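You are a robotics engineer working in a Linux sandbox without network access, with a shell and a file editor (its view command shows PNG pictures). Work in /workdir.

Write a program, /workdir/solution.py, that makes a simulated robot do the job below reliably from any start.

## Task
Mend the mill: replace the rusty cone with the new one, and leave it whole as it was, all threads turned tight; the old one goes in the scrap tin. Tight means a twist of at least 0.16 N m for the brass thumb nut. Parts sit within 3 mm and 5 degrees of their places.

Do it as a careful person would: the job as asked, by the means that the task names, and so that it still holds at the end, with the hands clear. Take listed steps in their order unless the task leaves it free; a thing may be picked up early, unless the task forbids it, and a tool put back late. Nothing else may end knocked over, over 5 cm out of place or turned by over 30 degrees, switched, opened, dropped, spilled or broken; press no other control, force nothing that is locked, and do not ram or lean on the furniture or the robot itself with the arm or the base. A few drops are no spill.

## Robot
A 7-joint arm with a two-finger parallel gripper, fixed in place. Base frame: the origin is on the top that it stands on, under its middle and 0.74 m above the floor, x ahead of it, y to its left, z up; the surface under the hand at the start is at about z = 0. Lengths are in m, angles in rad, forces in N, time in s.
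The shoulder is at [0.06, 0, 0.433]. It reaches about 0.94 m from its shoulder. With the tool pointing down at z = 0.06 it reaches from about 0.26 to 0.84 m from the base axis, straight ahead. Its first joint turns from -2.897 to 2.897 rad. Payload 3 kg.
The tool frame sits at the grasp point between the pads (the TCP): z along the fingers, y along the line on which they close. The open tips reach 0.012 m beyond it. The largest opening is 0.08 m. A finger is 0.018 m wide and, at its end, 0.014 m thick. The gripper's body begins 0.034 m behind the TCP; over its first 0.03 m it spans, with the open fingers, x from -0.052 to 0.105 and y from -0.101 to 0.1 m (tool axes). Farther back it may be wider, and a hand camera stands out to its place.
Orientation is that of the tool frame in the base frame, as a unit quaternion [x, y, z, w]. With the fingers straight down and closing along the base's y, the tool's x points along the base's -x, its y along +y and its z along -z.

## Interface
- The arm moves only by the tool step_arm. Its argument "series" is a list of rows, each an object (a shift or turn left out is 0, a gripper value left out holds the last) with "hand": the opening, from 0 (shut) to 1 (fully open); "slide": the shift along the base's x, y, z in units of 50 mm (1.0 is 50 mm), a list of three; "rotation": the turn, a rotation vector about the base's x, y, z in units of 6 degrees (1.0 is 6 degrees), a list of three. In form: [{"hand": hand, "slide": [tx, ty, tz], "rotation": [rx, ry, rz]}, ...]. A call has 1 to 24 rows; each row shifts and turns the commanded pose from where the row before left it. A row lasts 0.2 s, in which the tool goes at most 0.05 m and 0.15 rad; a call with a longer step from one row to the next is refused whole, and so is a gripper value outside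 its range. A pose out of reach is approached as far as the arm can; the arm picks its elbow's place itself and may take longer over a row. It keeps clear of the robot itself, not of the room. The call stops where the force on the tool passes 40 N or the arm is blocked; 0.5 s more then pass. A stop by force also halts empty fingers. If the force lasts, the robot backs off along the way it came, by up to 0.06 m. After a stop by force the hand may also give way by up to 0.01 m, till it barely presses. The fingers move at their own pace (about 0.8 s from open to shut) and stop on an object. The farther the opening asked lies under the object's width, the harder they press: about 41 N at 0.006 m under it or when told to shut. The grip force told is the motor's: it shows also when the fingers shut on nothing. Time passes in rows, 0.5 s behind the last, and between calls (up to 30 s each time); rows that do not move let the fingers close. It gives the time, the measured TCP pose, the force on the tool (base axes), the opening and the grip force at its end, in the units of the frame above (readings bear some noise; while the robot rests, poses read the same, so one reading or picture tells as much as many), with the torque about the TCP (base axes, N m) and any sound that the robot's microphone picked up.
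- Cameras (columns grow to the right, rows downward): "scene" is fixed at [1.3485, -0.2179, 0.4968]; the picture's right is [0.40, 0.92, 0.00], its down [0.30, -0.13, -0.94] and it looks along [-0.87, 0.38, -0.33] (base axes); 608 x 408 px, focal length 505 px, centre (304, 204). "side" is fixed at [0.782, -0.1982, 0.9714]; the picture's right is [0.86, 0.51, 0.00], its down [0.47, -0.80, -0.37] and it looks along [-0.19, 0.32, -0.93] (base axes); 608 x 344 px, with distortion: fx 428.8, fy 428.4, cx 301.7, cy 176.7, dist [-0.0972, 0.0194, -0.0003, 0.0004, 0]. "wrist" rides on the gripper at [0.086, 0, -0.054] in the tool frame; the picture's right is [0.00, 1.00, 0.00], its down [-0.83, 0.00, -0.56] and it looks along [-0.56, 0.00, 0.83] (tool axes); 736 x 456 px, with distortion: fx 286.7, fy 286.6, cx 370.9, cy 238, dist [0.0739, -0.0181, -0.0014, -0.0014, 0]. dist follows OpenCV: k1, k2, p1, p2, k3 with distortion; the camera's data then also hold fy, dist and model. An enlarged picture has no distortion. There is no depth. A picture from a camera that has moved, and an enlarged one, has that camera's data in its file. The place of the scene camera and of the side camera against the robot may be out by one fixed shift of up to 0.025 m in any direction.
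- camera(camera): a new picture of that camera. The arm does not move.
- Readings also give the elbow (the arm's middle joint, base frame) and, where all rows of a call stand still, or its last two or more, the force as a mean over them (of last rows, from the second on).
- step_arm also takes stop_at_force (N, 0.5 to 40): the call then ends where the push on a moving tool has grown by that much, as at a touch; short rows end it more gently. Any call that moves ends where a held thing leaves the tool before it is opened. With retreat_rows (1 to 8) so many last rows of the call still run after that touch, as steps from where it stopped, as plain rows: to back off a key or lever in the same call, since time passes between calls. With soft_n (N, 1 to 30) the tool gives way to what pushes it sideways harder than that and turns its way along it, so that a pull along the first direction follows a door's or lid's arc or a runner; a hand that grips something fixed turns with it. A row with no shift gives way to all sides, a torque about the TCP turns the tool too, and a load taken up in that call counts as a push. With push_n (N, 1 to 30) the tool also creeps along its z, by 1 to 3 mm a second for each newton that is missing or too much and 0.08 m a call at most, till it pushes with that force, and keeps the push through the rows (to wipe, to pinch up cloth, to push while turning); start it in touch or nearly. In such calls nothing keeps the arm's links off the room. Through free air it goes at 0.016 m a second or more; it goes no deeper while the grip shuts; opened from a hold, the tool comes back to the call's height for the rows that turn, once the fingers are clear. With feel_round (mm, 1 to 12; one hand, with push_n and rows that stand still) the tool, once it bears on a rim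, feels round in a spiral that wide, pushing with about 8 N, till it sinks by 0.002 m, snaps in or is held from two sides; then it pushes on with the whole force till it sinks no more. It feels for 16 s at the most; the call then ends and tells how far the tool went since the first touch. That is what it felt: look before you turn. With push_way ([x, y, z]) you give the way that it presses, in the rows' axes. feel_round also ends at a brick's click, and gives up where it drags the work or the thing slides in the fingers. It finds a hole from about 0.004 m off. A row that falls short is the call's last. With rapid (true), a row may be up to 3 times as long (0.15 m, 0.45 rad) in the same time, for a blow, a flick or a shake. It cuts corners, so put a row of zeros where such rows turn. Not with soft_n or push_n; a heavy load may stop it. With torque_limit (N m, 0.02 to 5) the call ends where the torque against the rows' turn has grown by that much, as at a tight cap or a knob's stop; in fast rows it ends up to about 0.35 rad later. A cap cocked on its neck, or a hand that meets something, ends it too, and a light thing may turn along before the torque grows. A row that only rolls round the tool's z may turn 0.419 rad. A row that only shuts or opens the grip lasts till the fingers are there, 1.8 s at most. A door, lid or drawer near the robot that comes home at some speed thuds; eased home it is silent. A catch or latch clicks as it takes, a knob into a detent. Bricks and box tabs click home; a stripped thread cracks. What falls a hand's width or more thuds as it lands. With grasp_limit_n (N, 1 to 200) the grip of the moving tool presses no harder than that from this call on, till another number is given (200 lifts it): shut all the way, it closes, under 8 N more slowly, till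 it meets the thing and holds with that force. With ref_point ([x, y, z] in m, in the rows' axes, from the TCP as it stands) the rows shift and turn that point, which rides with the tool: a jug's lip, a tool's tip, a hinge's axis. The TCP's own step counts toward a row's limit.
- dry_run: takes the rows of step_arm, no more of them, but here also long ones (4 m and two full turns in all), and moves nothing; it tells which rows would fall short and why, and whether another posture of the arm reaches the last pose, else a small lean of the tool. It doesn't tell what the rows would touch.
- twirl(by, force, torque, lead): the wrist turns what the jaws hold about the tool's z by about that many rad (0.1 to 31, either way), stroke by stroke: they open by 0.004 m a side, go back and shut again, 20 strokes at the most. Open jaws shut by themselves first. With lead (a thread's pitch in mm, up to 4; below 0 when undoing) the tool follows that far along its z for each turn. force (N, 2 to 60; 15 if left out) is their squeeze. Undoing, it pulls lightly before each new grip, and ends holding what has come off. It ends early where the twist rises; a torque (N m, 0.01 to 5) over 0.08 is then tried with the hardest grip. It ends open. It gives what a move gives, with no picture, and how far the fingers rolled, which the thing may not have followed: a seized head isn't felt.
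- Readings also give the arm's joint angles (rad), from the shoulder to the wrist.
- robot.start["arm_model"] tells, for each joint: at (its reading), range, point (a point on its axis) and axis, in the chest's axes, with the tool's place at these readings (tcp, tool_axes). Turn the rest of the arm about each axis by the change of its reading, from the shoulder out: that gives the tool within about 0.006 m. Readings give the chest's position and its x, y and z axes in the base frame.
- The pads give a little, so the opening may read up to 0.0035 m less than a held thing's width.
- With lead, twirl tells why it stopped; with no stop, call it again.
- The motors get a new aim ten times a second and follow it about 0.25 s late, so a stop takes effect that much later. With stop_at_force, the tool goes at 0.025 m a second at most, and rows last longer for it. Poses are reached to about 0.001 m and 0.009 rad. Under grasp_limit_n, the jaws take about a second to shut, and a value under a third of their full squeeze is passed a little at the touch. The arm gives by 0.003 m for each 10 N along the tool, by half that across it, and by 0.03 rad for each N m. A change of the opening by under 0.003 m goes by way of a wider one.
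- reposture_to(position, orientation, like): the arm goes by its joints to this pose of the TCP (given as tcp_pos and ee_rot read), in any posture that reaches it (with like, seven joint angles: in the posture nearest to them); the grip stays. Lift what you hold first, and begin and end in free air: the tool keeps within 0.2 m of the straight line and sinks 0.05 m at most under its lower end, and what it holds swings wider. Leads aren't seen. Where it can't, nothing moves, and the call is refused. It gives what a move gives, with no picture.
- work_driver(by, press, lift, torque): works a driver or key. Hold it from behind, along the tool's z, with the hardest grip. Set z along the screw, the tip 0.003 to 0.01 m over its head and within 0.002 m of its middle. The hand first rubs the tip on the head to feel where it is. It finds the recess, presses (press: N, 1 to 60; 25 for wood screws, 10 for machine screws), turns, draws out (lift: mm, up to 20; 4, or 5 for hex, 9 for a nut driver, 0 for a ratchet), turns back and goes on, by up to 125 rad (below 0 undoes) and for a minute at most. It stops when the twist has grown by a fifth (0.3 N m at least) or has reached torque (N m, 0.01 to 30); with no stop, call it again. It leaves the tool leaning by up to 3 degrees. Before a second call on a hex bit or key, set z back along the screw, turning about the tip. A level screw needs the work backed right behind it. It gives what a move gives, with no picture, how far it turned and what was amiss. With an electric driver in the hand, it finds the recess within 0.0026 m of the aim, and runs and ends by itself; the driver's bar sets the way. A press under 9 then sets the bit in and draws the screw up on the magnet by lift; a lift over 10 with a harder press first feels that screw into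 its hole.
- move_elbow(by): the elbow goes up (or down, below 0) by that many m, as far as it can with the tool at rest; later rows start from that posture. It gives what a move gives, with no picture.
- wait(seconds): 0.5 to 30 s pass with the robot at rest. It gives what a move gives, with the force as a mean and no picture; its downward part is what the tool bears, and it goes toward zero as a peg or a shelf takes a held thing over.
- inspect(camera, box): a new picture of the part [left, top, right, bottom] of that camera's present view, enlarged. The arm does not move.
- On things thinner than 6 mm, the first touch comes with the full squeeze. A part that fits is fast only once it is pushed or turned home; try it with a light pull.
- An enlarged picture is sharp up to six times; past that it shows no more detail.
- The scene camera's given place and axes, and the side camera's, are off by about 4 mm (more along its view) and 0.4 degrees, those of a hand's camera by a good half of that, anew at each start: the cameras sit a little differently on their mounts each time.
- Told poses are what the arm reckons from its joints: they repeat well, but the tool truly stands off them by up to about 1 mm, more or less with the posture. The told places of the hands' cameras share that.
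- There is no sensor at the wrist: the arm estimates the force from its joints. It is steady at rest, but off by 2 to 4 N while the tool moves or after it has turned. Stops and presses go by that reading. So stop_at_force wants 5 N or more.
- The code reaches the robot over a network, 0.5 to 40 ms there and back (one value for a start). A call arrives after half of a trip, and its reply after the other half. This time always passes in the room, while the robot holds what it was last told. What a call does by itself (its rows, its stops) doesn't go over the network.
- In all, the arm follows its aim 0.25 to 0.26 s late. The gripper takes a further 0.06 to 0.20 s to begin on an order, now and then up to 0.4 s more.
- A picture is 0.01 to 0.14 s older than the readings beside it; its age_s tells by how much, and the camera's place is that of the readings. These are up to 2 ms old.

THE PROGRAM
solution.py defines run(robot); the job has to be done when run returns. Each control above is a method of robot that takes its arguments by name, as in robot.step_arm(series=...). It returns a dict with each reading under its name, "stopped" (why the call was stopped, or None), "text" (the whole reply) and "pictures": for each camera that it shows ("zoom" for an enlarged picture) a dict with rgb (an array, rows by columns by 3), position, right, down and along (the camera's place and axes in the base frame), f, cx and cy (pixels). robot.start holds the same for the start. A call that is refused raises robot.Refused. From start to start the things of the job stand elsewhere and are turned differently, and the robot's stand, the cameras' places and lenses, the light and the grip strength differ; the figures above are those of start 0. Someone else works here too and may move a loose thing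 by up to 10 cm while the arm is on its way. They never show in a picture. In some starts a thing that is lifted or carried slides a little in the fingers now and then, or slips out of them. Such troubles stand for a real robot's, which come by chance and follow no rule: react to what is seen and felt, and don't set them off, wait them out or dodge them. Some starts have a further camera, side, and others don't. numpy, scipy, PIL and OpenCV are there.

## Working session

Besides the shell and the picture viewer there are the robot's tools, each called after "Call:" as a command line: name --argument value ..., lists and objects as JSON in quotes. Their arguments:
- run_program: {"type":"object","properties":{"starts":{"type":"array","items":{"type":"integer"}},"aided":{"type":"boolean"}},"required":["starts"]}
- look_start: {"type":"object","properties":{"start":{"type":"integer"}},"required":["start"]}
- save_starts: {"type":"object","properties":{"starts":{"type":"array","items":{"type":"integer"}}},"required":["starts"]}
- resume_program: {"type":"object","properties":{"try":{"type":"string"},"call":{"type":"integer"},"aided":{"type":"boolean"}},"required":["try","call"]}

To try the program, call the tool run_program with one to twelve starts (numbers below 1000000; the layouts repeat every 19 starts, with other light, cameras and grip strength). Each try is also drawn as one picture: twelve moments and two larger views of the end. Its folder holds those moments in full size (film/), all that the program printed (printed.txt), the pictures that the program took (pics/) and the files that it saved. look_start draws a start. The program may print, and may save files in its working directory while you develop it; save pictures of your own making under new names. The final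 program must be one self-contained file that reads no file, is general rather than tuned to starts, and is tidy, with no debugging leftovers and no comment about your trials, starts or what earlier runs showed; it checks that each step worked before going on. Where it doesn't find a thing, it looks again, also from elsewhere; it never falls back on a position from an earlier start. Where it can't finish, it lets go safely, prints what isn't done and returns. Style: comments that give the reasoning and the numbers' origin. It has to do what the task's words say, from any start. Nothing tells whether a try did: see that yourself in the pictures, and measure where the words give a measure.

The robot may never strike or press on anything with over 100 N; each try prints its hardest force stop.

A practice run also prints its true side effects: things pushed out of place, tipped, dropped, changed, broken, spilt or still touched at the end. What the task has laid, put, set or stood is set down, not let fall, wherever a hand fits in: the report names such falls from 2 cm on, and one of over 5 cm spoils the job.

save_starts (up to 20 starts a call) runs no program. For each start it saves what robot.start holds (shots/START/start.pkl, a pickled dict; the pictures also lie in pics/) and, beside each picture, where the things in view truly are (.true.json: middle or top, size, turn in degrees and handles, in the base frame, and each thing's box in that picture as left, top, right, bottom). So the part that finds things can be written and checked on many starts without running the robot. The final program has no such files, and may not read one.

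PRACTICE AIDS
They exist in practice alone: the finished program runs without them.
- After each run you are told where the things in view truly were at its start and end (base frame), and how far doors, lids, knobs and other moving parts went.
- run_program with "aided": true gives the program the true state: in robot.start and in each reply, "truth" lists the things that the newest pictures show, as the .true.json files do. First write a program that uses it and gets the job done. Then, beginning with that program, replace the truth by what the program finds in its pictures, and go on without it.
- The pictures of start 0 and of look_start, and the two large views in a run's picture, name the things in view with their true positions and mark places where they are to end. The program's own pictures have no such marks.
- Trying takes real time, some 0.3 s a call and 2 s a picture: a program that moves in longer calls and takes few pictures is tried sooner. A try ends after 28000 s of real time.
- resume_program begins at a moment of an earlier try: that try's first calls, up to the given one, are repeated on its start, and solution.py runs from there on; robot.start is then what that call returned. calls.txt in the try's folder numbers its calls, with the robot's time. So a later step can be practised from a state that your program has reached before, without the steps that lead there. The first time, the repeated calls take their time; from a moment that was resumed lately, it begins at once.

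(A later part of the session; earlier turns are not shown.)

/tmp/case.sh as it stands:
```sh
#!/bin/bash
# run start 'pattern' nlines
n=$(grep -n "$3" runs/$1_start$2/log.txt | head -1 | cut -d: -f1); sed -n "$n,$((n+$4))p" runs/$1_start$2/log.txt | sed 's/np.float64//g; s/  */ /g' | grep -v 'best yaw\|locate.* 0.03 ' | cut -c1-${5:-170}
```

```bash
cd /workdir && sed -n 381,740p src/h_job.py
```

```text
        return True

    def shoves(self, part, points):
        """Ways (TCPs along the stroke, yaw, lean) to push the part with these corners into the clear; the best first."""
        table, solids, middle, ranked = self.table, self.solids(part), at(points.mean(0), 0), []
        for way, length in product(map(heading, self.body.yaw + np.arange(24) * deg(15)), (0.07, 0.035)):
            before, *after = [table.clearance(points + step * way, 0, solids) for step in np.linspace(0, length, 4)]
            goal = middle + length * way
            if min(after) > min(before, 0.005) - 0.004 and table.lookup(table.room, goal) > 0.03:
                merit = length + min(after[-1], 0.05) + 0.3 * min(np.linalg.norm(goal - self.mill), 0.2)
                ranked.append((merit - 0.3 * np.linalg.norm(goal - self.within_reach(goal)), length, tuple(way)))
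        itself = [Solid(x, y, 0.0, z) for x, y, z in points[::3]]
        for _, length, way in sorted(ranked, reverse=True):
            stroke = middle + np.outer(np.linspace(-0.02, length - 0.01, 3) + ((points - middle) @ way).min(), way)
            # The tips pass just over the table, or else over the mill's plate.
            for height, lean, roll in product(CORNER + np.array([0.002, 0.012]), deg([0, 25, -25]), np.linspace(*ROLLS[::2], 17)):
                hold, yaw = Hold(part, lean, Grip(UP * height, 0.0, 0.0)), self.kin.bearing(middle) - roll
                if (height < points[:, 2].max() + 0.005
                        and table.clearance(*hand_balls(stroke[0] + UP * height, yaw, lean, 0.0), solids + itself, 0.4) > 0.002
                        and all(self.judge(hold, place, yaw, solids)[1] for place in stroke)):
                    yield stroke + UP * height, yaw, lean

    def shove(self, part, foot, axes):
        """Push a part along the table with the shut fingers. False if there is no room for that."""
        arm, plans = self.arm, self.shoves(part, foot + part.shape.points @ axes.T) if foot[2] < 0.06 else []
        for stroke, yaw, lean in plans:
            log('   shove', part.name, stroke[0], stroke[-1], np.degrees([yaw, lean]))
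            part.foot = None
            self.travel(stroke[0], yaw, lean)
            arm.fingers(0, 15)
            arm.move(stroke[0] + UP * 0.06, speed=0.1)
            if not arm.touch(stroke[0][2], force=8, speed=0.015):
                arm.line(stroke[-1], speed=0.02, eased=False, stop_at_force=10)
            st(arm, 'shoved')
            return True
        return False

    def let_go(self, height):
        """Open the fingers round a part that stands at this height, and note where it does."""
        arm, part = self.arm, self.hold.part
        part.foot, part.yaw = at(self.hold.foot(arm.p, arm.yaw), height), arm.yaw + self.hold.twist
        arm.fingers(self.hold.opening)

    def set_down(self, foot, yaw, early=0.005):
        """Stand the held part at that place, with the hand at that yaw. False if it bears more than `early` too high."""
        arm, hold = self.arm, self.hold
        tcp = hold.tcp(foot, yaw)
        self.travel(tcp, yaw, hold.lean)
        arm.move(tcp + UP * 0.05)
        if arm.touch(tcp[2] + hold.part.depth + 0.005, force=8, speed=0.02):
            if arm.p[2] > tcp[2] + hold.part.depth + early:
                return False
        elif not arm.touch(tcp[2] - 0.012):
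            return False
        self.let_go(foot[2])
        return True

    def parking_place(self, hold, start):
        """A place on bare wood and a yaw of the hand, where the held part and the hand both have room; or None."""
        part, table, solids, ranked = hold.part, self.table, self.solids(hold.part), []
        feet = grid(self.mill, 0.34, 0.015).reshape(-1, 3)
        feet = feet[table.lookup(table.room, feet) > 0.02]
        feet = feet[table.lookup(table.air, np.linspace(feet, self.mill, 12)).min(0) > 0.04]
        # Near the mill is best, but away from the table's edge, and not by way of other things: a cone topples at a nudge.
        merit = 0.1 * np.minimum(table.lookup(table.room, feet), 0.08) - 0.09 * np.linalg.norm(feet - self.mill, axis=1)
        for other in self.others(part):
            if not self.in_mill(other):
                passes = np.linalg.norm(np.linspace(feet, self.mill, 12) - at(other.foot, 0), axis=-1).min(0)
                merit += (0.07 if other in (self.new, self.tin) else 0.03) * np.minimum(passes, 0.18)
        for way in start + wrap(np.arange(12) * deg(30)):
            tcps = hold.tcp(feet, way)
            room = np.min([table.clearance(*hand_balls(places, way, hold.lean, hold.opening + 0.01), solids)
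                           for places in (tcps, tcps - BACK * hand_axes(way, hold.lean)[:, 2])], 0)
            room = np.minimum(room, table.standing_room(part, feet, way + hold.twist, solids) - 0.005)
            # The joints are at ease with the wrist (0.2 m behind the TCP) 0.42 to 0.7 m from the shoulder's axis.
            wrists = tcps - 0.2 * hand_axes(way, hold.lean)[:, 2] - self.kin.shoulder
            strain = np.maximum(np.abs(np.linalg.norm(wrists[:, :2], axis=1) - 0.56) - 0.14, 0)
            yaws = self.wound(way, feet.T)
            # A short way without turning the hand keeps the load over the mill's edges for the least time.
            scores, room = merit - 0.2 * strain - 0.008 * np.abs(yaws - start), np.minimum(room, 0.025)
            fits = (room > 0.008) & (strain < 0.08) & (np.abs(self.kin.bearing(feet.T) - yaws - ROLLS[1]) < STROKE / 2)
            ranked += [(scores[i] + room[i], room[i], i, yaws[i]) for i in np.flatnonzero(fits)]
        # The forearm and the joints are slow to judge, and can only lower a score: so take the best first.
        best, place, usual = -np.inf, None, Hold(part, part.grip.lean)
        for score, room, i, yaw in sorted(ranked, reverse=True)[:600]:
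            if score <= best:
                break
            left, ease = self.judge(hold, feet[i], yaw, solids)
            score -= max(room - left, 0) + 0.04 * max(0.4 - ease, 0)
            if (score > best and left > 0.008 and ease > 0.2
                    and self.way_to_grip(usual, feet[i], yaw + hold.twist, solids) is not None):
                best, place = score, (feet[i], yaw)
        return place

    def park(self, wish=None):
        """Stand the held part on the table, with the hand's yaw near to what it is or to the one wished for."""
        # If it bears too high at a second place as well, nothing is in the way, but it hangs askew in the fingers.
        for early in (0.005, 0.04, 0.04):
            place = self.parking_place(self.hold, self.arm.yaw if wish is None else wish)
            if not place:
                break
            if self.set_down(*place, early):
                return True
            self.table.block(place[0])
        raise Trouble("there is no room to set down the %s" % self.hold.part.name)

    def carry(self, part, deliver, lean=None):
        """Take a part and deliver it, again if it slips out on the way. Gives what `deliver` gives."""
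        lost = None
        for _ in range(6):
            try:
                if not self.arm.holding:
                    self.find(part, lambda: self.pick(part, part.grip.lean if lean is None else lean), lost)
                return deliver() if self.arm.holding else True
            except Dropped:
                say("the", part.name, "slipped out of the fingers")
                st(self.arm, 'DROP')
                part.yaw, lost = self.arm.yaw + self.hold.twist, self.hold.foot(self.arm.p, self.arm.yaw)
        raise Trouble("the %s keeps slipping out of the fingers" % part.name)

    # ----- The scrap tin -----

    def in_tin(self, point):
        return self.tin.foot is not None and np.all(np.abs((point - self.tin.foot) @ turn(UP * self.tin.yaw)) < (0.055, 0.045, 0.035))

    def tin_place(self, hold):
        """A place on the tin's floor, as near its middle as the arm's reach allows, and the hand's yaw; or None."""
        tin, ranked = self.tin, []
        inward = -heading(self.kin.bearing(tin.foot))
        for shift in (0.0, 0.024):      # the floor's shorter half is 0.052 m, the cone's radius 0.018 m
            foot = at(tin.foot + shift * inward, TIN_FLOOR)
            for yaw in self.kin.bearing(foot) - np.linspace(ROLLS[0], ROLLS[2], 15):
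                room, ease = self.judge(hold, foot, yaw, self.solids(hold.part))
                if room > 0.005:
                    ranked.append((min(room, 0.03) + 0.04 * min(ease, 0.7) - 0.2 * shift, tuple(foot), yaw))
        return (np.array(max(ranked)[1]), max(ranked)[2]) if ranked else None

    def into_tin(self):
        """Stand the held cone in the tin. False if the tin isn't where it was, or too far for this hold."""
        place = self.tin_place(self.hold)
        if place:
            self.travel(self.hold.tcp(*place), place[1], self.hold.lean)
            place = self.eyes.check(self.tin, 0.015) and self.tin_place(self.hold)
        return bool(place) and self.set_down(*place)

    def scrap(self):
        """Take the rusty cone out, with the lean of the hand that the tin's place asks for, and stand it in the tin."""
        for _ in range(3):
            leans = [lean for lean in deg([0, -15, -30]) if self.tin_place(Hold(self.rusty, lean))]
            if not leans:
                raise Trouble("the hand has no room at the tin")
            if self.carry(self.rusty, self.into_tin, leans[0]):
                return
            self.carry(self.rusty, self.park)
            self.find(self.tin, lambda: self.glance(self.tin))
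            self.table.update([self.tin])
        raise Trouble("the rusty cone could not be set down in the tin")

    # ----- Work on the mill -----

    def thread(self, seat):
        """Lower the held part down the spindle, turned as it was, till its foot bears at that height."""
        arm, hold, part = self.arm, self.hold, self.hold.part
        turns = np.arange(part.turns or 24) * 2 * np.pi / (part.turns or 24)
        options = [(self.mill_yaw - hold.twist + turned, 8 * bool(turned and not part.turns)) for turned in turns]
        yaw = self.roomiest(hold, at(self.mill, seat), options, self.solids(part, mill=False))
        if yaw is None:
            return False
        above, height = hold.tcp(at(self.mill, SPINDLE_TOP + part.depth + 0.003), yaw), seat + hold.grip[2]
        self.travel(above, yaw, hold.lean)
        arm.move(above, speed=0.08)
        arm.settle(above)
        felt = np.inf
        for _ in range(4):
            if arm.p[2] < height + 0.005 or not arm.touch(height + 0.004, force=7, speed=0.008):
                arm.touch(height - 0.008)
            st(arm, 'lower'); log('   above seat %.4f' % (arm.p[2] - height))
            # A part that has slid down in the fingers is seated with the hand still high: it sinks no more.
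            if arm.p[2] < height + 0.0015 or felt - 0.0015 < arm.p[2] < height + part.depth - 0.003:
                self.let_go(seat)
                return True
            felt = arm.p[2]
            arm.feel_round(10)
            st(arm, 'feel'); log('   above seat %.4f' % (arm.p[2] - height))
        arm.line(at(above, arm.p[2] + 0.002), yaw, speed=0.02)
        return False

    def height_of(self, part):
        """The height of the foot of the topmost part, felt with a finger tip on each side of the spindle."""
        arm, top, middle = self.arm, part.seat + part.height, self.kin.bearing(self.mill) - ROLLS[1]
        arm.move(at(arm.aim, max(arm.aim[2], top + 0.03)), speed=0.05)
        arm.move(at(self.mill, top + 0.03), middle + wrap(self.mill_yaw - middle, np.pi / 2), 0.0)
        arm.fingers(0.022)      # the square's corners pass between the tips, and the 0.03 m knobs don't
        arm.touch(top + TIPS - 0.006)
        height = part.seat + arm.p[2] - TIPS - top
        st(arm, 'top'); log('   above seat %.4f' % (height - part.seat), part.name)
        arm.move(arm.aim + UP * 0.002, speed=0.02)
        return height

    def square_cone(self):
        """The cone turns freely. Pinch its square, which stands out of the lid, to face the crank's way."""
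        arm = self.arm
        yaw = arm.yaw + wrap(self.mill_yaw - arm.yaw, np.pi / 2)
        for askew in (0.0, 0.5, -0.5):      # pads that meet the corners don't turn it
            arm.roll(yaw + askew - arm.yaw)
            flats = abs(arm.fingers(0, 20) - 0.013) < 0.0012
            st(arm, 'square'); tr(arm, 'new cone')
            if flats:
                arm.roll(yaw - arm.yaw, pace=0.2)
            arm.fingers(0.024)
            if flats:
                return True
        return False

    def mount(self):
        """Put the held part on its seat, and make sure that it is there."""
        part = self.hold.part
        if not self.thread(part.seat):
            return False
        if part is self.crank:
            self.arm.move(at(self.mill, 0.215), speed=0.05)
            part.yaw = best_yaw([self.eyes.zoom(np.vstack(part.hulls()), 0.01)], CRANK_ARM, self.mill + UP * part.seat)
            log('   crank yaw', np.degrees(wrap(part.yaw - self.mill_yaw))); tr(self.arm, 'crank')
            return abs(wrap(part.yaw - self.mill_yaw)) < deg(3.5) and abs(self.height_of(part) - part.seat) < 0.002
        # The lid lies right only on a seated hopper, and the square shows only on a seated cone.
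        return part is not self.lid or (abs(self.height_of(part) - part.seat) < 0.002 and self.square_cone())

    def build(self):
        """Put the parts on the spindle. What doesn't seat comes off again, with the part that it sits on."""
        stack, level = [self.new, self.hopper, self.lid, self.crank], 0
        for _ in range(14):
            if self.carry(stack[level], self.mount):
                level += 1
                if level == len(stack):
                    return
                continue
            say("the", stack[level].name, "did not seat")
            self.carry(stack[level], self.park)
            if level > 1:
                level -= 1
                self.carry(stack[level], self.park)
        raise Trouble("the %s does not seat" % stack[level].name)

    def nut_is_free(self):
        """Try the gripped nut with a light pull: 3 mm of the arm's give are 10 N."""
        arm, start, height = self.arm, self.arm.aim, self.arm.p[2]
        arm.line(at(start, height + 0.003), speed=0.01)
        st(arm, 'pull')
        if arm.p[2] > height + 0.002:
            return True
        arm.line(start, speed=0.02)
        return False

    def grip_nut(self, foot, roll, squeeze):
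        """Take a new grip on the nut, whose foot is at that height, with the last joint at `roll`."""
        arm = self.arm
        arm.fingers(0.038)
        arm.roll(self.kin.bearing(self.mill) - roll - arm.yaw)
        arm.move(at(self.mill, foot + self.nut.grip.point[2]), speed=0.03)
        arm.settle(arm.aim, 0.001)
        if abs(arm.fingers(0, squeeze) - self.nut.grip.width) > 0.003:
            raise Trouble("the fingers did not find the nut")

    def unscrew(self):
        """Note how low the tight nut sits, then turn it off, stroke by stroke, and end holding it."""
        arm, nut = self.arm, self.nut
        foot = self.tight = self.height_of(nut)
        for stroke in range(14):
            self.grip_nut(foot, ROLLS[0], 30 if stroke else 200)
            arm.roll(STROKE, LEAD)
            foot = min(foot + LEAD, NUT_REST)
            if foot > NUT_REST - 0.001 and self.nut_is_free():
                arm.fingers(0)
                self.hold, arm.holding, nut.foot = Hold(nut, 0.0), nut, None
                return
        raise Trouble("the nut did not come off")

    def screw_on(self):
        """Set the nut on the spindle and run it down with a light grip, which slips at some 0.2 N m."""
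        arm, nut = self.arm, self.nut
        for _ in range(3):
            if self.carry(nut, lambda: self.thread(NUT_REST)):
                break
            self.carry(nut, self.park)
        else:
            raise Trouble("the nut does not go on the spindle")
        foot = NUT_REST
        for _ in range(3):
            while foot > self.tight - LEAD / 2:
                self.grip_nut(max(foot, self.tight), ROLLS[2], 15)
                arm.roll(-STROKE, -LEAD, pace=0.3)
                foot -= LEAD
            arm.fingers(0.038)
            foot = self.height_of(nut)
            if foot < self.tight + 0.0006:
                return
        raise Trouble("the nut does not run down the thread")

    def tighten(self):
        """Turn slowly with a hard grip till the twist has twice in a row risen to 0.3 N m at once."""
        arm, proofs = self.arm, 0
        for _ in range(8):
            # The arm's estimate of the twist drifts least at this end of the last joint's range.
            self.grip_nut(self.tight, ROLLS[2], 200)
            yaw = arm.yaw
            arm.roll(-1.2, pace=0.05, torque_limit=0.3)
            st(arm, 'tighten'); tr(arm, 'nut', 'crank'); log('   rolled', yaw - arm.yaw, arm.reply['wrist_torque'])
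            proofs = proofs + 1 if "torque" in (arm.reply["stopped"] or "") and yaw - arm.yaw < 0.6 else 0
            if proofs == 2:
                arm.fingers(0.045)
                if abs(self.height_of(self.nut) - self.tight) < 0.0006:
                    return
        raise Trouble("the nut did not come tight")

    # ----- The steps -----

    def take_apart(self):
        self.unscrew()
        for part in (self.nut, self.crank, self.lid, self.hopper):
            self.carry(part, self.park)

    def steps(self):
        return [("finding the mill, the tin and the new cone", self.survey),
                ("taking off the nut, the crank, the lid and the hopper", self.take_apart),
                ("putting the rusty cone in the tin", self.scrap),
                ("fitting the new cone, the hopper, the lid and the crank", self.build),
                ("screwing the nut on", self.screw_on),
                ("tightening the nut", self.tighten)]

    def stand_clear(self):
        """Set down what is held, failing that right where the hand is, and take the open hand up and away."""
        arm = self.arm
        with suppress(Trouble, self.robot.Refused):
            if arm.holding:
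                self.park()
        with suppress(Trouble, self.robot.Refused):
            if arm.holding:
                arm.touch(0.0, speed=0.01)
        with suppress(Trouble, self.robot.Refused):
            arm.fingers(arm.gap + 0.012)
            arm.move(at(arm.aim, max(arm.aim[2], 0.35)), speed=0.08)


def run(robot):
    job = Job(robot)
    steps = job.steps()
    try:
        while steps:
            steps[0][1]()
            steps.pop(0)
        say("The mill is mended, its nut is tight, and the rusty cone is in the tin.")
    except (Trouble, robot.Refused) as trouble:
        say("Stopped: %s. Not done: %s." % (trouble, "; ".join(words for words, _ in steps)))
    job.stand_clear()
```

```bash
cd /workdir && cat dev/e21.py dev/dbg.py dev/rec.py dev/tail.py; for s in 25 23 26 33 22 36; do echo == $s; grep -n -i "force\b.*stop\|stopped\|passed" runs/042_start$s/calls.txt | head -12 | cut -c1-220; done; ls runs/042_start25
```

```text
def drop(j, rng, mode):
    """open the fingers at a chosen moment; raises Dropped"""
    a, h, robot = j.arm, j.hold, j.robot
    foot, yaw = j.parking_place(h, a.yaw)
    if mode == 'way':
        top = max(0.245, SPINDLE_TOP + 0.008 + h.hangs); u = rng.random(); phase = rng.choice(2, p=[.4, .6]) if a.aim[2] > 0.1 else 1
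        legs = [(at(a.aim, top), a.yaw, 0.08), (at(h.tcp(foot, yaw), top), yaw, 0.15)]
        for p, y, v in legs[:phase]: a.move(p, y, speed=v)
        p, y, v = legs[phase]
        class Rb:
            Refused = robot.Refused
            def step_arm(self, series, **k):
                n = max(0, min(len(series) - 1, int((0.6 + 0.4 * u if phase == 0 else u) * len(series)))); series = series[:n + 3]
                series[n]['hand'] = min(1, (a.gap + 0.008) / 0.08); return robot.step_arm(series=series, **k)
        a.robot = Rb(); a.holding = None
        a.line(p, y, speed=v); a.robot = robot; a.sync()
    else:
        if mode == 'tin':
            foot = j.tin.foot + turn(UP * j.tin.yaw) @ (rng.choice([-1, 1]) * (0.064 + rng.uniform(-0.01, 0.02)), rng.uniform(-0.05, 0.05), 0); foot[2] = 0.04
        elif mode == 'plate':
            foot = j.mill + turn(UP * (j.body.yaw + np.pi / 2 * np.round((np.arctan2(*(foot - j.mill)[1::-1]) - j.body.yaw) / (np.pi / 2)))) @ (0.07 + max(s.radius for s in h.part.solids) * 0.7, rng.uniform(-0.04, 0.04), 0); foot[2] = 0.16
        else:
            foot = at(foot, 0.07)
        j.travel(h.tcp(foot, yaw), yaw, h.lean)
        a.move(h.tcp(foot, yaw), speed=0.1)
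        if mode == 'tilt':
            ax = heading(rng.uniform(0, 6.28)); R0 = a.aim_R; n = 6
            a.send([(a.aim, turn(ax * deg(8) * i) @ R0) for i in range(1, n + 1)])
            a.fingers(a.gap + 0.02); a.read(robot.wait(seconds=1))
            a.send([(a.aim + UP * 0.01 * (n - i), turn(ax * deg(8) * i) @ R0) for i in range(n - 1, -1, -1)]); a.sync()
        else:
            a.fingers(a.gap + 0.012)
    a.read(robot.wait(seconds=2)); a.holding = None
    raise Dropped(h.part.name)

def state(j, part):
    j.robot.camera(camera='scene'); j.robot.camera(camera='wrist'); t = TRUTH[NAMES[part.name]]
    return 'at %s tilt %s z %s' % (np.round(t['centre'] - j.mill, 3), t['tilt'], t['foot_top_z'])

PLAN = {'nut': ['way', 'tilt'], 'crank': ['way', 'tilt'], 'lid': ['plate', 'plate', 'tin', 'way'], 'hopper': ['way'], 'rusty cone': ['tilt', 'way'], 'new cone': ['tilt']}
class Gone(Trouble): pass
def _run0(robot):
    global say
    say = lambda *a: log('SAY', *a)
    j = Job(robot); a = j.arm; rng = np.random.default_rng(int(float(np.asarray(robot.start['pictures']['wrist']['rgb']).sum() % 99973)))
    j.survey(); j.unscrew()
    for part in j.parts[:6]:
        for mode in PLAN[part.name]:
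            todo = [mode]; t0 = a.reply['clock']
            def deliver():
                if todo:
                    try: drop(j, rng, todo.pop())
                    except Blocked:
                        log('DROPTEST', part.name, mode, 'skipped')
                    except Dropped:
                        log('DROPTEST', part.name, mode, 'fell', state(j, part))
                        if TRUTH[NAMES[part.name]]['centre'][2] < -0.1: raise Gone()
                        raise
                return j.park()
            try:
                j.carry(part, deliver); a.move(at(a.aim, 0.2), speed=0.1)
                log('DROPTEST', part.name, mode, 'OK  ', state(j, part), 'took %.0f' % (a.reply['clock'] - t0))
            except Trouble as e:
                a.robot = robot; log('DROPTEST', part.name, mode, 'FAIL', repr(e)[:50], state(j, part)); j.stand_clear(); part.foot = None
                t = TRUTH[NAMES[part.name]]
                if t['centre'][2] > 0.07 or part is j.rusty: return
                if t['centre'][2] > -0.1: part.foot, part.solids = at(t['centre'], 0), [Solid(0, 0, 0.015 if part is j.nut else 0.048, t['foot_top_z'][1])]
                break
        if part is j.rusty and part.foot is not None:
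            try: j.scrap()
            except Trouble as e: log('DROPTEST scrap FAIL', repr(e)); return


import pickle, time, traceback
np.set_printoptions(precision=4, suppress=True, linewidth=170)
_log = open('log.txt', 'w')
def log(*a):
    print(*a, file=_log, flush=True)
TRUTH = {}
def note(reply):
    for t in reply.get('truth', []): TRUTH[t['name']] = t
def tr(arm, *names):
    for t in arm.reply.get('truth', []):
        if any(n in t['name'] for n in names): log('   TRUE', t['name'], t.get('centre'), t['yaw'], t.get('tilt'), t.get('foot_top_z'))
def tru(arm, name):
    return TRUTH.get(name)
def st(arm, tag=''):
    r = arm.reply
    log('%-10s' % tag, arm.p, 'yaw %.1f' % np.degrees(arm.yaw), 'F', r['ft_force'], 'gap', r['finger_gap'], 'q', np.round(arm.q, 1), 't', r['clock'], (r['stopped'] or '')[:60])
_old_read = Arm.read
_seen = {}
def _read(self, reply):
    _old_read(self, reply); note(reply)
    h = str(getattr(self.holding, 'name', self.holding))
    for t in reply.get('truth', []):
        if 'centre' not in t and 'top' not in t: continue
        c = np.array(t.get('centre', t.get('top'))); n = t['name']; yaw = t['yaw']; tilt = t.get('tilt', 0)
        held = bool(self.holding) and n.endswith(h)
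        if held:
            c = self.R.T @ (c - self.p); yaw = np.degrees(wrap(deg(yaw) - np.arctan2(-self.R[0, 1], self.R[1, 1])))
        old = _seen.get(n)
        if old is None or old[0] != held:
            _seen[n] = (held, c, yaw, tilt)
            if old is not None: log('   #', n, 'HELD' if held else 'free', np.round(c, 4), 'yaw %.0f tilt %s' % (yaw, tilt), 't', reply['clock'])
        elif np.linalg.norm(c - old[1]) > 0.0022 or (abs(wrap(deg(yaw - old[2]))) > deg(4) and 'nut' not in n) or abs(tilt - old[3]) > 3:
            log('   #', n, 'SLID' if held else 'MOVED', np.round(c, 4), 'by', np.round(c - old[1], 4), 'yaw %.0f tilt %s' % (yaw, tilt), 't', reply['clock'], 'tcp', self.p, 'gap', self.gap)
            _seen[n] = (held, c, yaw, tilt)
    return reply
Arm.read = _read


# records every check / slide with the truth
REC = []
NAMES = {'nut': 'brass thumb nut', 'crank': 'mill crank', 'lid': 'hopper lid', 'hopper': 'brass hopper', 'rusty cone': 'rusty cone', 'new cone': 'new cone', 'tin': 'scrap'}
_develop = Eyes.develop
def _dev(self, data):
    self.last = data; return _develop(self, data)
Eyes.develop = _dev
class _R:
    def __init__(self, r): self.r = r; self.n = 0
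    def __getattr__(self, k):
        v = getattr(self.r, k)
        if k in ('camera', 'inspect'):
            def f(**kw):
                r = v(**kw); note(r); self.n += 1; return r
            return f
        return v
def _rec(self, kind, part, **kw):
    d = dict(self.last); d['rgb'] = cv2.imencode('.png', np.asarray(d['rgb']))[1]
    REC.append(dict(kind=kind, name=part.name, data=d, p=self.arm.p, R=self.arm.R, gap=self.arm.gap, error=self.error, offset=self.offset, truth=TRUTH.get(NAMES[part.name]), all=dict(TRUTH), **kw))
    pickle.dump(REC, open('rec.pkl', 'wb'))
def true_foot(part):
    t = TRUTH.get(NAMES[part.name])
    if t is None: return None, None
    c = np.array(t.get('centre', t.get('top')), float); y = deg(t['yaw'])
    if part.name == 'crank': c = c - 0.035 * heading(y)
    return c, y
_check = Eyes.check
def _chk(self, part, span):
    foot, yaw = part.foot, part.yaw
    ok = _check(self, part, span); f, y, share = part.foot, part.yaw, self.share
    _rec(self, 'check', part, foot=foot, yaw=yaw, span=span, out=(f, y, share))
    c, ty = true_foot(part)
    if c is None:
        log('  check', part.name, 'moved', np.round((f - foot)[:2] * 1e3, 1), 'share %.2f' % share); return ok
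    e = (f - c)[:2]; ey = np.degrees(wrap(y - ty, 2 * np.pi / part.turns)) if part.turns else 0
    log('  check', part.name, 'moved', np.round((f - foot)[:2] * 1e3, 1), 'err', np.round(e * 1e3, 1), 'yaw err %.1f share %.2f' % (ey, share))
    return ok
Eyes.check = _chk
def _wrap(name):
    f = getattr(Job, name)
    def g(self, *a, **k):
        r = f(self, *a, **k)
        log(name, *[getattr(v, 'name', '') for v in a], '->', [f[0][:2] for f in r] if isinstance(r, list) else r, 't', self.arm.reply['clock'], 'real %.0f' % (time.time() - _T0)); return r
    setattr(Job, name, g)
_T0 = time.time()
for _n in 'find_mill calibrate survey standing pick rescue shove parking_place set_down tin_place mount unscrew screw_on'.split(): _wrap(_n)
_run0 = run
def run(robot):
    note(robot.start); _run0(_R(robot))
CHEAT = False
_survey = Job.survey
def _sv(self):
    _survey(self); pickle.dump(dict(table=self.table.__dict__, mill=self.mill, yaw=self.mill_yaw, parts=[(p.foot, p.yaw) for p in self.parts]), open('survey.pkl', 'wb'))
Job.survey = _sv

LOC = []
_locate = locate
def locate(pictures, shape, centre, reach, sink):
    t0 = time.time(); r = _locate(pictures, shape, centre, reach, sink)
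    name = [k for k, v in globals().items() if v is shape][0]
    LOC.append(dict(shape=name, centre=centre, reach=reach, out=r, truth=dict(TRUTH), pics=[dict(png=cv2.imencode('.png', np.nan_to_num(p.rgb).astype(np.uint8))[1], mask=np.packbits(np.isnan(p.rgb[..., 0])), **{k: getattr(p, k) for k in ('position', 'axes', 'focal', 'centre', 'dist', 'size')}) for p in pictures]))
    pickle.dump(LOC, open('loc.pkl', 'wb')); log('   locate', name, reach, [round(x[0], 2) for x in r[:3]], 'in %.1f s' % (time.time() - t0)); return r


_run = run
def run(robot):
    t0 = time.time()
    try:
        _run(robot)
    except Exception:
        log(traceback.format_exc()); print('CRASH', traceback.format_exc().strip().split('\n')[-1])
    log('real', time.time() - t0)
== 25
== 23
== 26
== 33
== 22
== 36
calls.txt
film
film.png
log.txt
pics
printed.txt
rec.pkl
solution.py
survey.pkl
```

```bash
cd /workdir && head -5 runs/042_start25/calls.txt | cut -c1-250; cat runs/042_start25/printed.txt | cut -c1-300| head; echo; /tmp/case.sh 042 25 'DROPTEST nut.*fell' 40 190
```

```text
1 0.1 s camera
2 0.8 s step_arm
3 3.0 s step_arm
4 3.1 s camera
5 5.5 s step_arm

DROPTEST nut way fell at [-0. 0. 0.19] tilt 0 z [0.182, 0.198]
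SAY the nut slipped out of the fingers
DROP [ 0.1198 -0.35 0.2455] yaw 86.4 F [-3.8, -2.4, 2.0] gap 0.0365 q [-0.8 -0.2 -0.7 2.9 -0.3 0.5 -2.7] t 158.3 
SAY looking for the nut
 pose nut [ 0.1202 -0.3503 0.182 ] tilt 0
 TRUE brass thumb nut [0.12, -0.35, 0.19] 147.0 0 [0.182, 0.198]
pick nut -> True t 184.0 real 177
parking_place -> (array([ 0.2402, -0.4703, 0. ]), (1.5085806099839416)) t 184.0 real 178
 # brass thumb nut HELD [0.0004 0.0003 0.0078] yaw 59 tilt 0 t 186.0
DROPTEST nut way FAIL Blocked('the arm met something on its way') at [-0. 0. 0.19] tilt 0 z [0.182, 0.198]
parking_place -> (array([ 0.2402, -0.4703, 0. ]), (1.5127801665206195)) t 186.0 real 183
 # brass thumb nut SLID [0.0009 0.0001 0.0106] by [ 0.0005 -0.0001 0.0028] yaw 60 tilt 0 t 188.0 tcp [ 0.1202 -0.3491 0.2006] gap 0.0285
 # brass thumb nut free [ 0.12 -0.35 0.19] yaw 147 tilt 0 t 190.0
real 189.5152976512909
```

```bash
cd /workdir && grep -n 'DROPTEST' runs/042_start23/log.txt | cut -c1-170; tail -42 runs/042_start23/log.txt | sed 's/np.float64//g; s/  */ /g' | grep -v 'best yaw\|locate' | cut -c1-190
```

```text
26:DROPTEST nut way fell at [-0.001  0.     0.19 ] tilt 0 z [0.182, 0.198]
41:DROPTEST nut way OK   at [-0.001 -0.181  0.008] tilt 0 z [0.0, 0.016] took 44
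53:DROPTEST nut tilt fell at [-0.001 -0.183  0.008] tilt 0 z [0.0, 0.016]
72:DROPTEST nut tilt OK   at [-0.062 -0.165  0.008] tilt 0 z [0.0, 0.016] took 97
79:DROPTEST crank way fell at [0.037 0.    0.18 ] tilt 18 z [0.146, 0.213]
94:DROPTEST crank way OK   at [ 0.077 -0.196  0.019] tilt 0 z [0.0, 0.038] took 53
105:DROPTEST crank tilt fell at [ 0.077 -0.176  0.019] tilt 0 z [0.0, 0.038]
141:DROPTEST crank tilt OK   at [ 0.079 -0.194  0.019] tilt 0 z [0.0, 0.038] took 152
149:DROPTEST lid plate fell at [-0.225  0.015  0.012] tilt 180 z [0.0, 0.023]
239:DROPTEST lid plate OK   at [-0.151  0.089  0.012] tilt 0 z [0.0, 0.023] took 278
248:DROPTEST lid plate fell at [-0.21   0.073  0.012] tilt 180 z [0.0, 0.023]
355:DROPTEST lid plate OK   at [-0.151  0.059  0.012] tilt 0 z [0.0, 0.023] took 239
364:DROPTEST lid tin fell at [ 0.162 -0.106  0.028] tilt 27 z [-0.008, 0.063]
409:DROPTEST lid tin OK   at [-0.151  0.073  0.012] tilt 0 z [0.0, 0.023] took 202
419:DROPTEST lid way fell at [-0.153  0.075  0.012] tilt 0 z [0.0, 0.023]
437:DROPTEST lid way OK   at [-0.15   0.059  0.012] tilt 0 z [0.0, 0.023] took 89
443:DROPTEST hopper way fell at [-0.001  0.     0.117] tilt 0 z [0.093, 0.14]
459:DROPTEST hopper way OK   at [-0.166 -0.06   0.024] tilt 0 z [0.0, 0.047] took 76
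465:DROPTEST rusty cone tilt skipped
496:DROPTEST rusty cone tilt FAIL Trouble('there is no room to set down the rusty co at [-0.001 -0.001  0.128] tilt 0 z [0.083, 0.173]
 # rusty cone SLID [-0.0007 -0.0012 0.1672] by [-0.0004 -0.0004 0.1045] yaw -4 tilt 0 t 1409.0 tcp [0.5493 0.1199 0.2952] gap 0.0069
 # rusty cone SLID [0.0173 0.1344 0.1682] by [0.018 0.1357 0.001 ] yaw -4 tilt 0 t 1410.5 tcp [ 0.5654 -0.016 0.2959] gap 0.0069
 # rusty cone SLID [ 0.0174 0.1342 -0.003 ] by [ 0.0002 -0.0002 -0.1712] yaw -4 tilt 0 t 1412.2 tcp [ 0.5653 -0.0155 0.1247] gap 0.0069
 # rusty cone SLID [ 0.0179 0.134 -0.0203] by [ 0.0005 -0.0002 -0.0173] yaw -4 tilt 0 t 1413.7 tcp [ 0.5658 -0.0153 0.1077] gap 0.0069
 # rusty cone SLID [ 0.0177 0.1338 -0.0448] by [-0.0002 -0.0002 -0.0245] yaw -4 tilt 0 t 1419.0 tcp [ 0.5656 -0.0151 0.0832] gap 0.0069
 # rusty cone SLID [ 0.0178 0.1346 -0.0655] by [ 0.0001 0.0008 -0.0207] yaw -4 tilt 0 t 1423.8 tcp [ 0.5658 -0.0159 0.0625] gap 0.0069
set_down -> False t 1423.8 real 1288
parking_place -> (array([0.7007, 0.1197, 0. ]), (-0.015999658679772932)) t 1423.8 real 1291
 # rusty cone SLID [0.0173 0.1341 0.2545] by [-0.0005 -0.0005 0.32 ] yaw -4 tilt 0 t 1429.4 tcp [ 0.5652 -0.0154 0.3825] gap 0.0069
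 # rusty cone SLID [ 0.1507 -0.0038 0.2549] by [ 0.1333 -0.138 0.0004] yaw -4 tilt 0 t 1431.3 tcp [0.7007 0.1204 0.3829] gap 0.0069
 # rusty cone SLID [ 0.1502 -0.0031 -0.0033] by [-0.0005 0.0007 -0.2582] yaw -4 tilt 0 t 1433.6 tcp [0.7002 0.1197 0.1247] gap 0.0069
 # rusty cone SLID [ 0.1507 -0.0029 -0.0208] by [ 0.0005 0.0002 -0.0175] yaw -4 tilt 0 t 1435.1 tcp [0.7007 0.1195 0.1072] gap 0.0069
 # rusty cone SLID [ 0.1506 -0.0034 -0.0444] by [-0.0001 -0.0005 -0.0236] yaw -4 tilt 0 t 1440.5 tcp [0.7006 0.12 0.0836] gap 0.0069
 # rusty cone SLID [ 0.1503 -0.0031 -0.0656] by [-0.0003 0.0003 -0.0212] yaw -4 tilt 0 t 1445.2 tcp [0.7003 0.1197 0.0624] gap 0.0069
set_down -> False t 1445.2 real 1301
parking_place -> (array([ 0.4307, -0.0303, 0. ]), (-0.015999658679773043)) t 1445.2 real 1302
 # rusty cone SLID [ 0.1505 -0.0034 0.2539] by [ 0.0002 -0.0003 0.3195] yaw -4 tilt 0 t 1450.3 tcp [0.7005 0.1195 0.3819] gap 0.0069
 # rusty cone SLID [-0.1173 0.1513 0.2543] by [-0.2678 0.1547 0.0004] yaw -4 tilt 0 t 1453.0 tcp [ 0.4301 -0.0311 0.3818] gap 0.0069
 # rusty cone SLID [-0.1175 0.152 -0.0039] by [-0.0002 0.0007 -0.2582] yaw -4 tilt 0 t 1455.4 tcp [ 0.4301 -0.0311 0.1241] gap 0.0069
 # rusty cone SLID [-0.1173 0.1515 -0.0211] by [ 0.0002 -0.0005 -0.0172] yaw -4 tilt 0 t 1456.9 tcp [ 0.4303 -0.0306 0.1069] gap 0.0069
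 # rusty cone SLID [-0.1174 0.1517 -0.0447] by [-0.0001 0.0002 -0.0236] yaw -4 tilt 0 t 1462.2 tcp [ 0.4302 -0.0308 0.0833] gap 0.0069
 # rusty cone SLID [-0.1174 0.152 -0.0653] by [-0. 0.0003 -0.0206] yaw -4 tilt 0 t 1466.9 tcp [ 0.4303 -0.0311 0.0625] gap 0.0069
set_down -> False t 1466.9 real 1313
DROPTEST rusty cone tilt FAIL Trouble('there is no room to set down the rusty co at [-0.001 -0.001 0.128] tilt 0 z [0.083, 0.173]
parking_place -> (array([0.3407, 0.2397, 0. ]), (1.0311978925168241)) t 1466.9 real 1317
 # rusty cone SLID [-0.1169 0.1516 0.2543] by [ 0.0005 -0.0004 0.3196] yaw -4 tilt 0 t 1472.1 tcp [ 0.4302 -0.0307 0.3821] gap 0.0069
 # rusty cone SLID [-0.0042 -0.2419 0.2544] by [ 0.1126 -0.3934 0. ] yaw -64 tilt 0 t 1475.3 tcp [0.34 0.2394 0.3822] gap 0.0069
 # rusty cone SLID [-0.0035 -0.242 -0.0037] by [ 0.0007 -0.0002 -0.2581] yaw -64 tilt 0 t 1477.6 tcp [0.34 0.2394 0.1241] gap 0.0069
 # rusty cone SLID [-0.0035 -0.2415 -0.021 ] by [-0. 0.0005 -0.0173] yaw -64 tilt 0 t 1479.1 tcp [0.3408 0.2397 0.107 ] gap 0.0069
 # rusty cone SLID [-0.0039 -0.2417 -0.0453] by [-0.0003 -0.0002 -0.0243] yaw -64 tilt 0 t 1484.4 tcp [0.3405 0.2395 0.0827] gap 0.0069
 # rusty cone SLID [-0.0041 -0.2414 -0.0656] by [-0.0002 0.0002 -0.0203] yaw -64 tilt 0 t 1489.1 tcp [0.3406 0.2392 0.0624] gap 0.0069
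set_down -> False t 1489.1 real 1326
parking_place -> None t 1489.1 real 1327
 # rusty cone SLID [-0.0038 -0.2414 -0.114 ] by [ 0.0002 -0. -0.0484] yaw -64 tilt 0 t 1494.8 tcp [0.3407 0.2394 0.014 ] gap 0.0069
 # rusty cone free [0.55 0.119 0.128] yaw -5 tilt 0 t 1497.0
real 1333.0046980381012
```

```bash
cd /workdir && sed -n 459,468p runs/042_start23/log.txt | sed 's/np.float64//g; s/  */ /g' | cut -c1-190; echo; sed -n 1,26p runs/042_start25/log.txt | sed 's/np.float64//g; s/  */ /g' | cut -c1-190; echo;  sed -n 18,41p runs/042_start23/log.txt | sed 's/np.float64//g; s/  */ /g' | cut -c1-190
```

```text
DROPTEST hopper way OK at [-0.166 -0.06 0.024] tilt 0 z [0.0, 0.047] took 76
 best yaw rusty cone [ 0.049 -0.017 0.049]
pick rusty cone -> True t 1403.9 real 1275
 best yaw rusty cone [ 0.049 -0.017 0.028]
parking_place -> (array([ 0.5657, -0.0153, 0. ]), (-0.017453292519942876)) t 1403.9 real 1277
 # rusty cone HELD [-0.0003 -0.0008 0.0627] yaw -4 tilt 0 t 1406.2
DROPTEST rusty cone tilt skipped
 best yaw rusty cone [ 0.049 -0.016 0.028]
parking_place -> (array([ 0.5657, -0.0153, 0. ]), (-0.015999658679773043)) t 1406.2 real 1280
 # rusty cone SLID [-0.0007 -0.0012 0.1672] by [-0.0004 -0.0004 0.1045] yaw -4 tilt 0 t 1409.0 tcp [0.5493 0.1199 0.2952] gap 0.0069

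calibrate -> True t 19.9 real 21
find_mill -> None t 19.9 real 21
standing tin -> [array([ 0.1682, -0.6982])] t 30.4 real 31
 check tin moved [-2.5 -5.9] err [-2.3 0.9] yaw err 0.1 share 0.75
standing new cone -> [array([-0.0098, -0.5222]), array([ 0.3562, -0.5062])] t 34.6 real 35
 check new cone moved [-0.2 0.7] err [ 0. -0.6] yaw err 0.0 share 1.00
calibrate -> True t 49.3 real 51
survey -> None t 49.3 real 51
top [ 0.1199 -0.3506 0.2025] yaw -0.9 F [-1.2, 0.0, -0.3] gap 0.022 q [-1.2 -0. -0.2 2.9 -0. 0.3 -1.4] t 60.5 stopped in row 20: the force on the tool changed by as much 
 above seat 0.0000 nut
 # brass thumb nut MOVED [ 0.12 -0.35 0.185] by [0. 0. 0.003] yaw -93 tilt 0 t 87.5 tcp [ 0.1203 -0.3504 0.1905] gap 0.0288
 # brass thumb nut MOVED [ 0.12 -0.35 0.188] by [0. 0. 0.003] yaw 147 tilt 0 t 121.9 tcp [ 0.12 -0.3509 0.1946] gap 0.0288
pull [ 0.1204 -0.3498 0.1958] yaw 85.9 F [-1.4, -8.6, -12.2] gap 0.0288 q [-0.7 -0. -0.7 2.9 -0. 0.3 -2.9] t 141.8 
 # brass thumb nut MOVED [ 0.12 -0.349 0.194] by [0. 0.001 0.006] yaw 147 tilt 0 t 152.0 tcp [ 0.1201 -0.3501 0.2004] gap 0.0288
pull [ 0.1201 -0.3501 0.2004] yaw 85.9 F [-1.7, -1.9, 1.0] gap 0.0288 q [-0.7 -0. -0.7 2.9 -0.1 0.3 -2.9] t 152.0 
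unscrew -> None t 153.2 real 154
 best yaw nut [0.034 1.499 0.01 ]
 best yaw nut [0.04 1.499 0.016]
parking_place -> (array([ 0.2402, -0.4703, 0. ]), (1.499304694384868)) t 153.2 real 155
 # brass thumb nut MOVED [ 0.12 -0.35 0.19] by [ 0. -0.001 -0.004] yaw 147 tilt 0 t 155.8 tcp [ 0.1198 -0.35 0.2456] gap 0.0365
DROPTEST nut way fell at [-0. 0. 0.19] tilt 0 z [0.182, 0.198]
SAY the nut slipped out of the fingers
DROP [ 0.1198 -0.35 0.2455] yaw 86.4 F [-3.8, -2.4, 2.0] gap 0.0365 q [-0.8 -0.2 -0.7 2.9 -0.3 0.5 -2.7] t 158.3 
SAY looking for the nut
 pose nut [ 0.1202 -0.3503 0.182 ] tilt 0
 TRUE brass thumb nut [0.12, -0.35, 0.19] 147.0 0 [0.182, 0.198]

 # brass thumb nut MOVED [0.55 0.12 0.193] by [0. 0. 0.005] yaw 1 tilt 0 t 162.8 tcp [0.5506 0.1195 0.1994] gap 0.0288
pull [0.5506 0.1195 0.1994] yaw 179.9 F [1.4, -1.8, -3.0] gap 0.0288 q [-0.4 0.4 0.6 2.4 -0.4 0.5 -2.6] t 162.8 
unscrew -> None t 164.0 real 148
 best yaw nut [0.036 2.616 0.012]
 best yaw nut [0.048 2.616 0.024]
 best yaw nut [0.049 2.616 0.027]
parking_place -> (array([ 0.5507, -0.0603, 0. ]), (2.6156693802211213)) t 164.0 real 149
 # brass thumb nut MOVED [0.55 0.12 0.19] by [ 0. 0. -0.003] yaw 1 tilt 0 t 166.1 tcp [0.5499 0.12 0.2448] gap 0.0366
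DROPTEST nut way fell at [-0.001 0. 0.19 ] tilt 0 z [0.182, 0.198]
SAY the nut slipped out of the fingers
DROP [0.5501 0.12 0.2446] yaw 179.9 F [1.2, 0.8, -3.5] gap 0.0366 q [-0.5 0.2 0.7 2.4 -0.3 0.6 -2.7] t 168.6 
SAY looking for the nut
 pose nut [0.5507 0.1197 0.182 ] tilt 0
 TRUE brass thumb nut [0.55, 0.12, 0.19] 1.0 0 [0.182, 0.198]
 best yaw nut [0.049 3.14 0.049]
pick nut -> True t 191.8 real 169
 best yaw nut [0.036 2.616 0.012]
 best yaw nut [0.048 2.616 0.024]
 best yaw nut [0.049 2.616 0.027]
parking_place -> (array([ 0.5507, -0.0603, 0. ]), (2.6159898846821634)) t 191.8 real 170
 # brass thumb nut HELD [-0.0005 -0.0005 0.008 ] yaw -180 tilt 0 t 194.0
 # brass thumb nut free [ 0.55 -0.061 0.008] yaw -30 tilt 0 t 205.5
set_down -> True t 205.5 real 189
DROPTEST nut way OK at [-0.001 -0.181 0.008] tilt 0 z [0.0, 0.016] took 44
```

```bash
cd /workdir && grep -n 'DROPTEST' runs/042_start26/log.txt | cut -c1-150; /tmp/case.sh 042 26 'DROPTEST crank.*tilt 164' 200 190 | grep -v 'parking_place\|locate' | head -70
```

```text
24:DROPTEST nut way fell at [ 0.003 -0.134  0.015] tilt 90 z [-0.003, 0.033]
86:DROPTEST nut way OK   at [ 0.151 -0.075  0.008] tilt 0 z [0.0, 0.016] took 275
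96:DROPTEST nut tilt fell at [ 0.207 -0.053  0.008] tilt 180 z [0.0, 0.016]
204:DROPTEST nut tilt OK   at [ 0.136 -0.075  0.008] tilt 0 z [0.0, 0.016] took 426
216:DROPTEST crank way fell at [0.145 0.183 0.012] tilt 164 z [-0.02, 0.044]
296:DROPTEST crank way FAIL Trouble('the crank was not found in a pose in whic at [0.145 0.184 0.012] tilt 165 z [-0.019, 0.044]
299:DROPTEST lid plate FAIL Blocked('the arm met something on its way') at [-0.     0.     0.146] tilt 0 z [0.134, 0.157]
DROPTEST crank way fell at [0.145 0.183 0.012] tilt 164 z [-0.02, 0.044]
SAY the crank slipped out of the fingers
DROP [0.3092 0.3912 0.2453] yaw 45.0 F [0.1, 1.1, 0.4] gap 0.0372 q [ 0.9 0.1 0.1 2.5 -0. 0.5 0.2] t 868.6 
SAY looking for the crank
 # mill crank MOVED [0.378 0.587 0.012] by [0. 0.001 0. ] yaw -68 tilt 165 t 871.0 tcp [0.309 0.391 0.3296] gap 0.0372
 pose crank [0.2333 0.4028 0.157 ] tilt 0
 TRUE mill crank [0.378, 0.587, 0.012] -69.0 165 [-0.019, 0.044]
width [0.2331 0.4029 0.1714] yaw 74.0 F [-0.2, -0.4, 0.9] gap 0.0177 q [ 0.9 0.3 0.2 2.6 -0.2 0.3 -0. ] t 892.0 
pick crank -> False t 893.1 real 699
 close look crank [0.2913 0.6124 0. ] [(0.55), (0.52), (0.46)]
 pose crank [0.3049 0.5926 0.0152] tilt 94
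 TRUE mill crank [0.378, 0.587, 0.012] -69.0 165 [-0.019, 0.044]
 askew crank yaw, lean, last [-5.5075 -2.5 60. ] [0.2876 0.6665 0.0178] [-0.0089 0.0719 0.0306]
width [0.2878 0.6665 0.0179] yaw -5.5 F [0.5, 0.1, 0.3] gap 0.0 q [ 1.3 1.2 -0. 1.4 -0. 0.6 1.4] t 1045.3 
rescue crank -> True t 1046.7 real 875
SAY looking for the crank
 close look crank [0.3814 0.5874 0. ] [(0.48), (0.46), (0.42)]
 close look crank [0.3152 0.6295 0.004 ] [(0.43), (0.33), (0.27)]
 close look crank [0.436 0.6152 0. ] [(0.46), (0.41), (0.36)]
 close look crank [0.2945 0.6425 0. ] [(0.53), (0.52), (0.47)]
 close look crank [0.4147 0.6259 0.004 ] [(0.46), (0.41), (0.39)]
 close look crank [0.3343 0.5596 0. ] [(0.41), (0.37), (0.37)]
 close look crank [0.1099 0.5981 0. ] [(0.44), (0.41), (0.39)]
 pose crank [0.2333 0.4028 0.157 ] tilt 0
 TRUE mill crank [0.378, 0.587, 0.012] -69.0 165 [-0.019, 0.044]
 # rusty cone MOVED [0.233 0.403 0.128] by [0. 0. 0.] yaw 54 tilt 0 t 1295.5 tcp [0.2333 0.4023 0.1712] gap 0.0132
width [0.2333 0.4023 0.1712] yaw 233.0 F [0.7, 0.1, -1.0] gap 0.0132 q [ 1.1 0.2 0.1 2.6 -0.1 0.3 -2.8] t 1295.5 
pick crank -> False t 1296.5 real 1179
 close look crank [0.3424 0.4555 0. ] [(0.4), (0.33), (0.32)]
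 close look crank [0.3745 0.182 0. ] [(0.43), (0.39), (0.3)]
 close look crank [0.3679 0.47 0. ] [(0.45), (0.44), (0.44)]
 close look crank [-0.3563 0.4669 0. ] [(0.49), (0.46), (0.38)]
 close look crank [-0.2017 0.6229 0. ] [(0.44), (0.43), (0.39)]
 close look crank [-0.4334 0.4033 0. ] [(0.51), (0.5), (0.5)]
 close look crank [-0.4571 0.3884 0. ] [(0.53), (0.43), (0.42)]
DROPTEST crank way FAIL Trouble('the crank was not found in a pose in whic at [0.145 0.184 0.012] tilt 165 z [-0.019, 0.044]
SAY looking for the lid
DROPTEST lid plate FAIL Blocked('the arm met something on its way') at [-0. 0. 0.146] tilt 0 z [0.134, 0.157]
real 1457.159589290619
```

View /workdir/runs/042_start26/film.png

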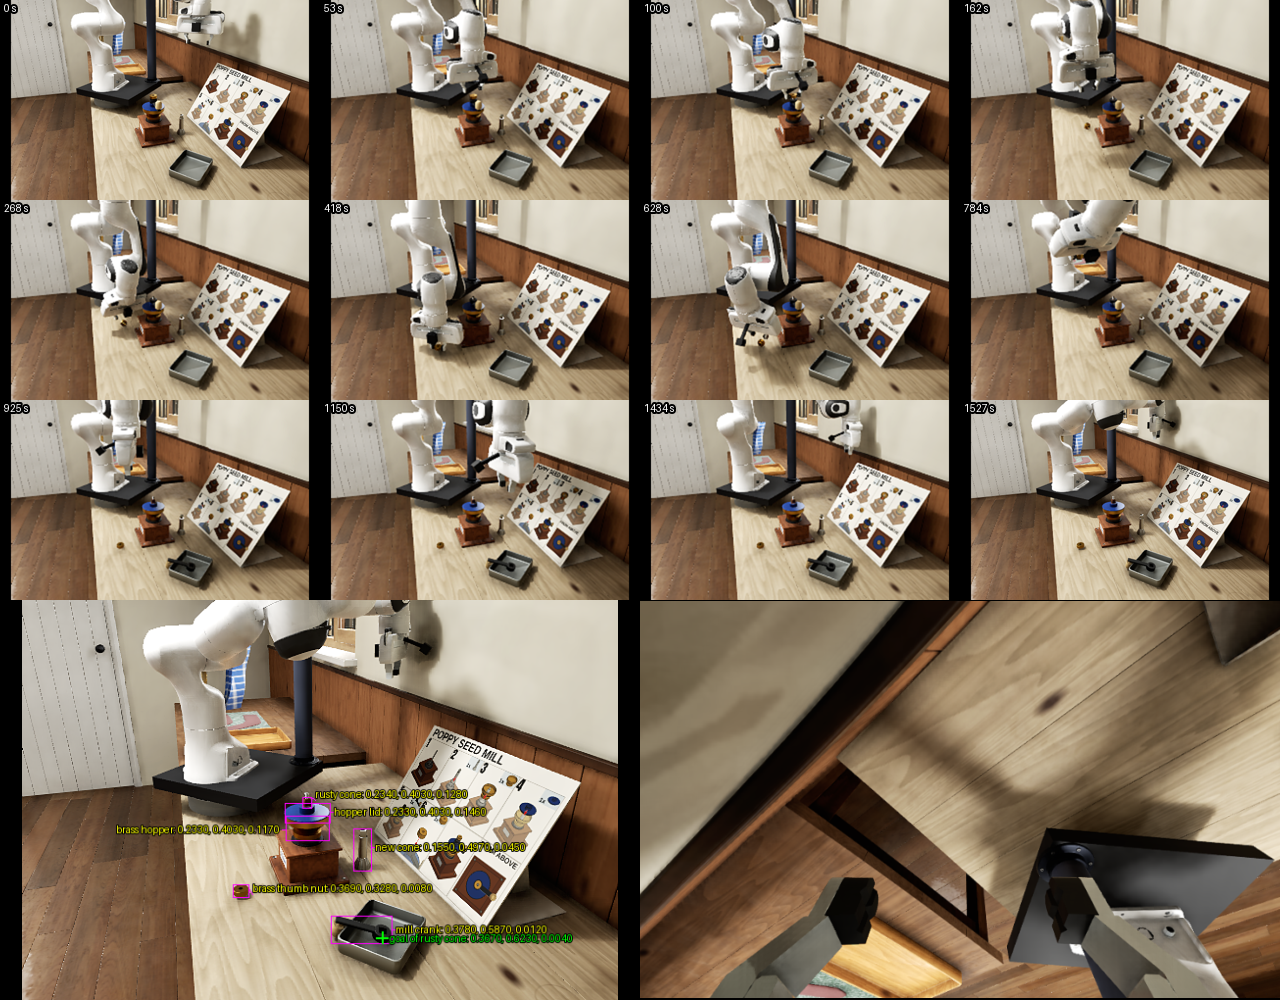

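```bash
cd /workdir && ls shots | tr '\n' ' '; ls shots/3 shots/3/pics; python - <<'E'
import cv2, numpy as np, glob
ims=[]
for s in range(19):
    f=glob.glob(f'shots/{s}/pics/*scene.png')
    im=cv2.imread(f[0]); im=cv2.resize(im,(380,255)); cv2.putText(im,str(s),(5,20),0,0.7,(0,0,255),2); ims.append(im)
ims.append(ims[0]*0)
cv2.imwrite('/tmp/m19.png',np.vstack([np.hstack(ims[i*4:i*4+4]) for i in range(5)]))
E
```

```text
0 1 10 11 12 13 14 15 16 17 18 2 3 4 5 6 7 8 9 shots/3:
pics
start.pkl

shots/3/pics:
000_scene.json
000_scene.png
000_scene.true.json
000_side.json
000_side.png
000_side.true.json
000_wrist.json
000_wrist.png
000_wrist.true.json
```

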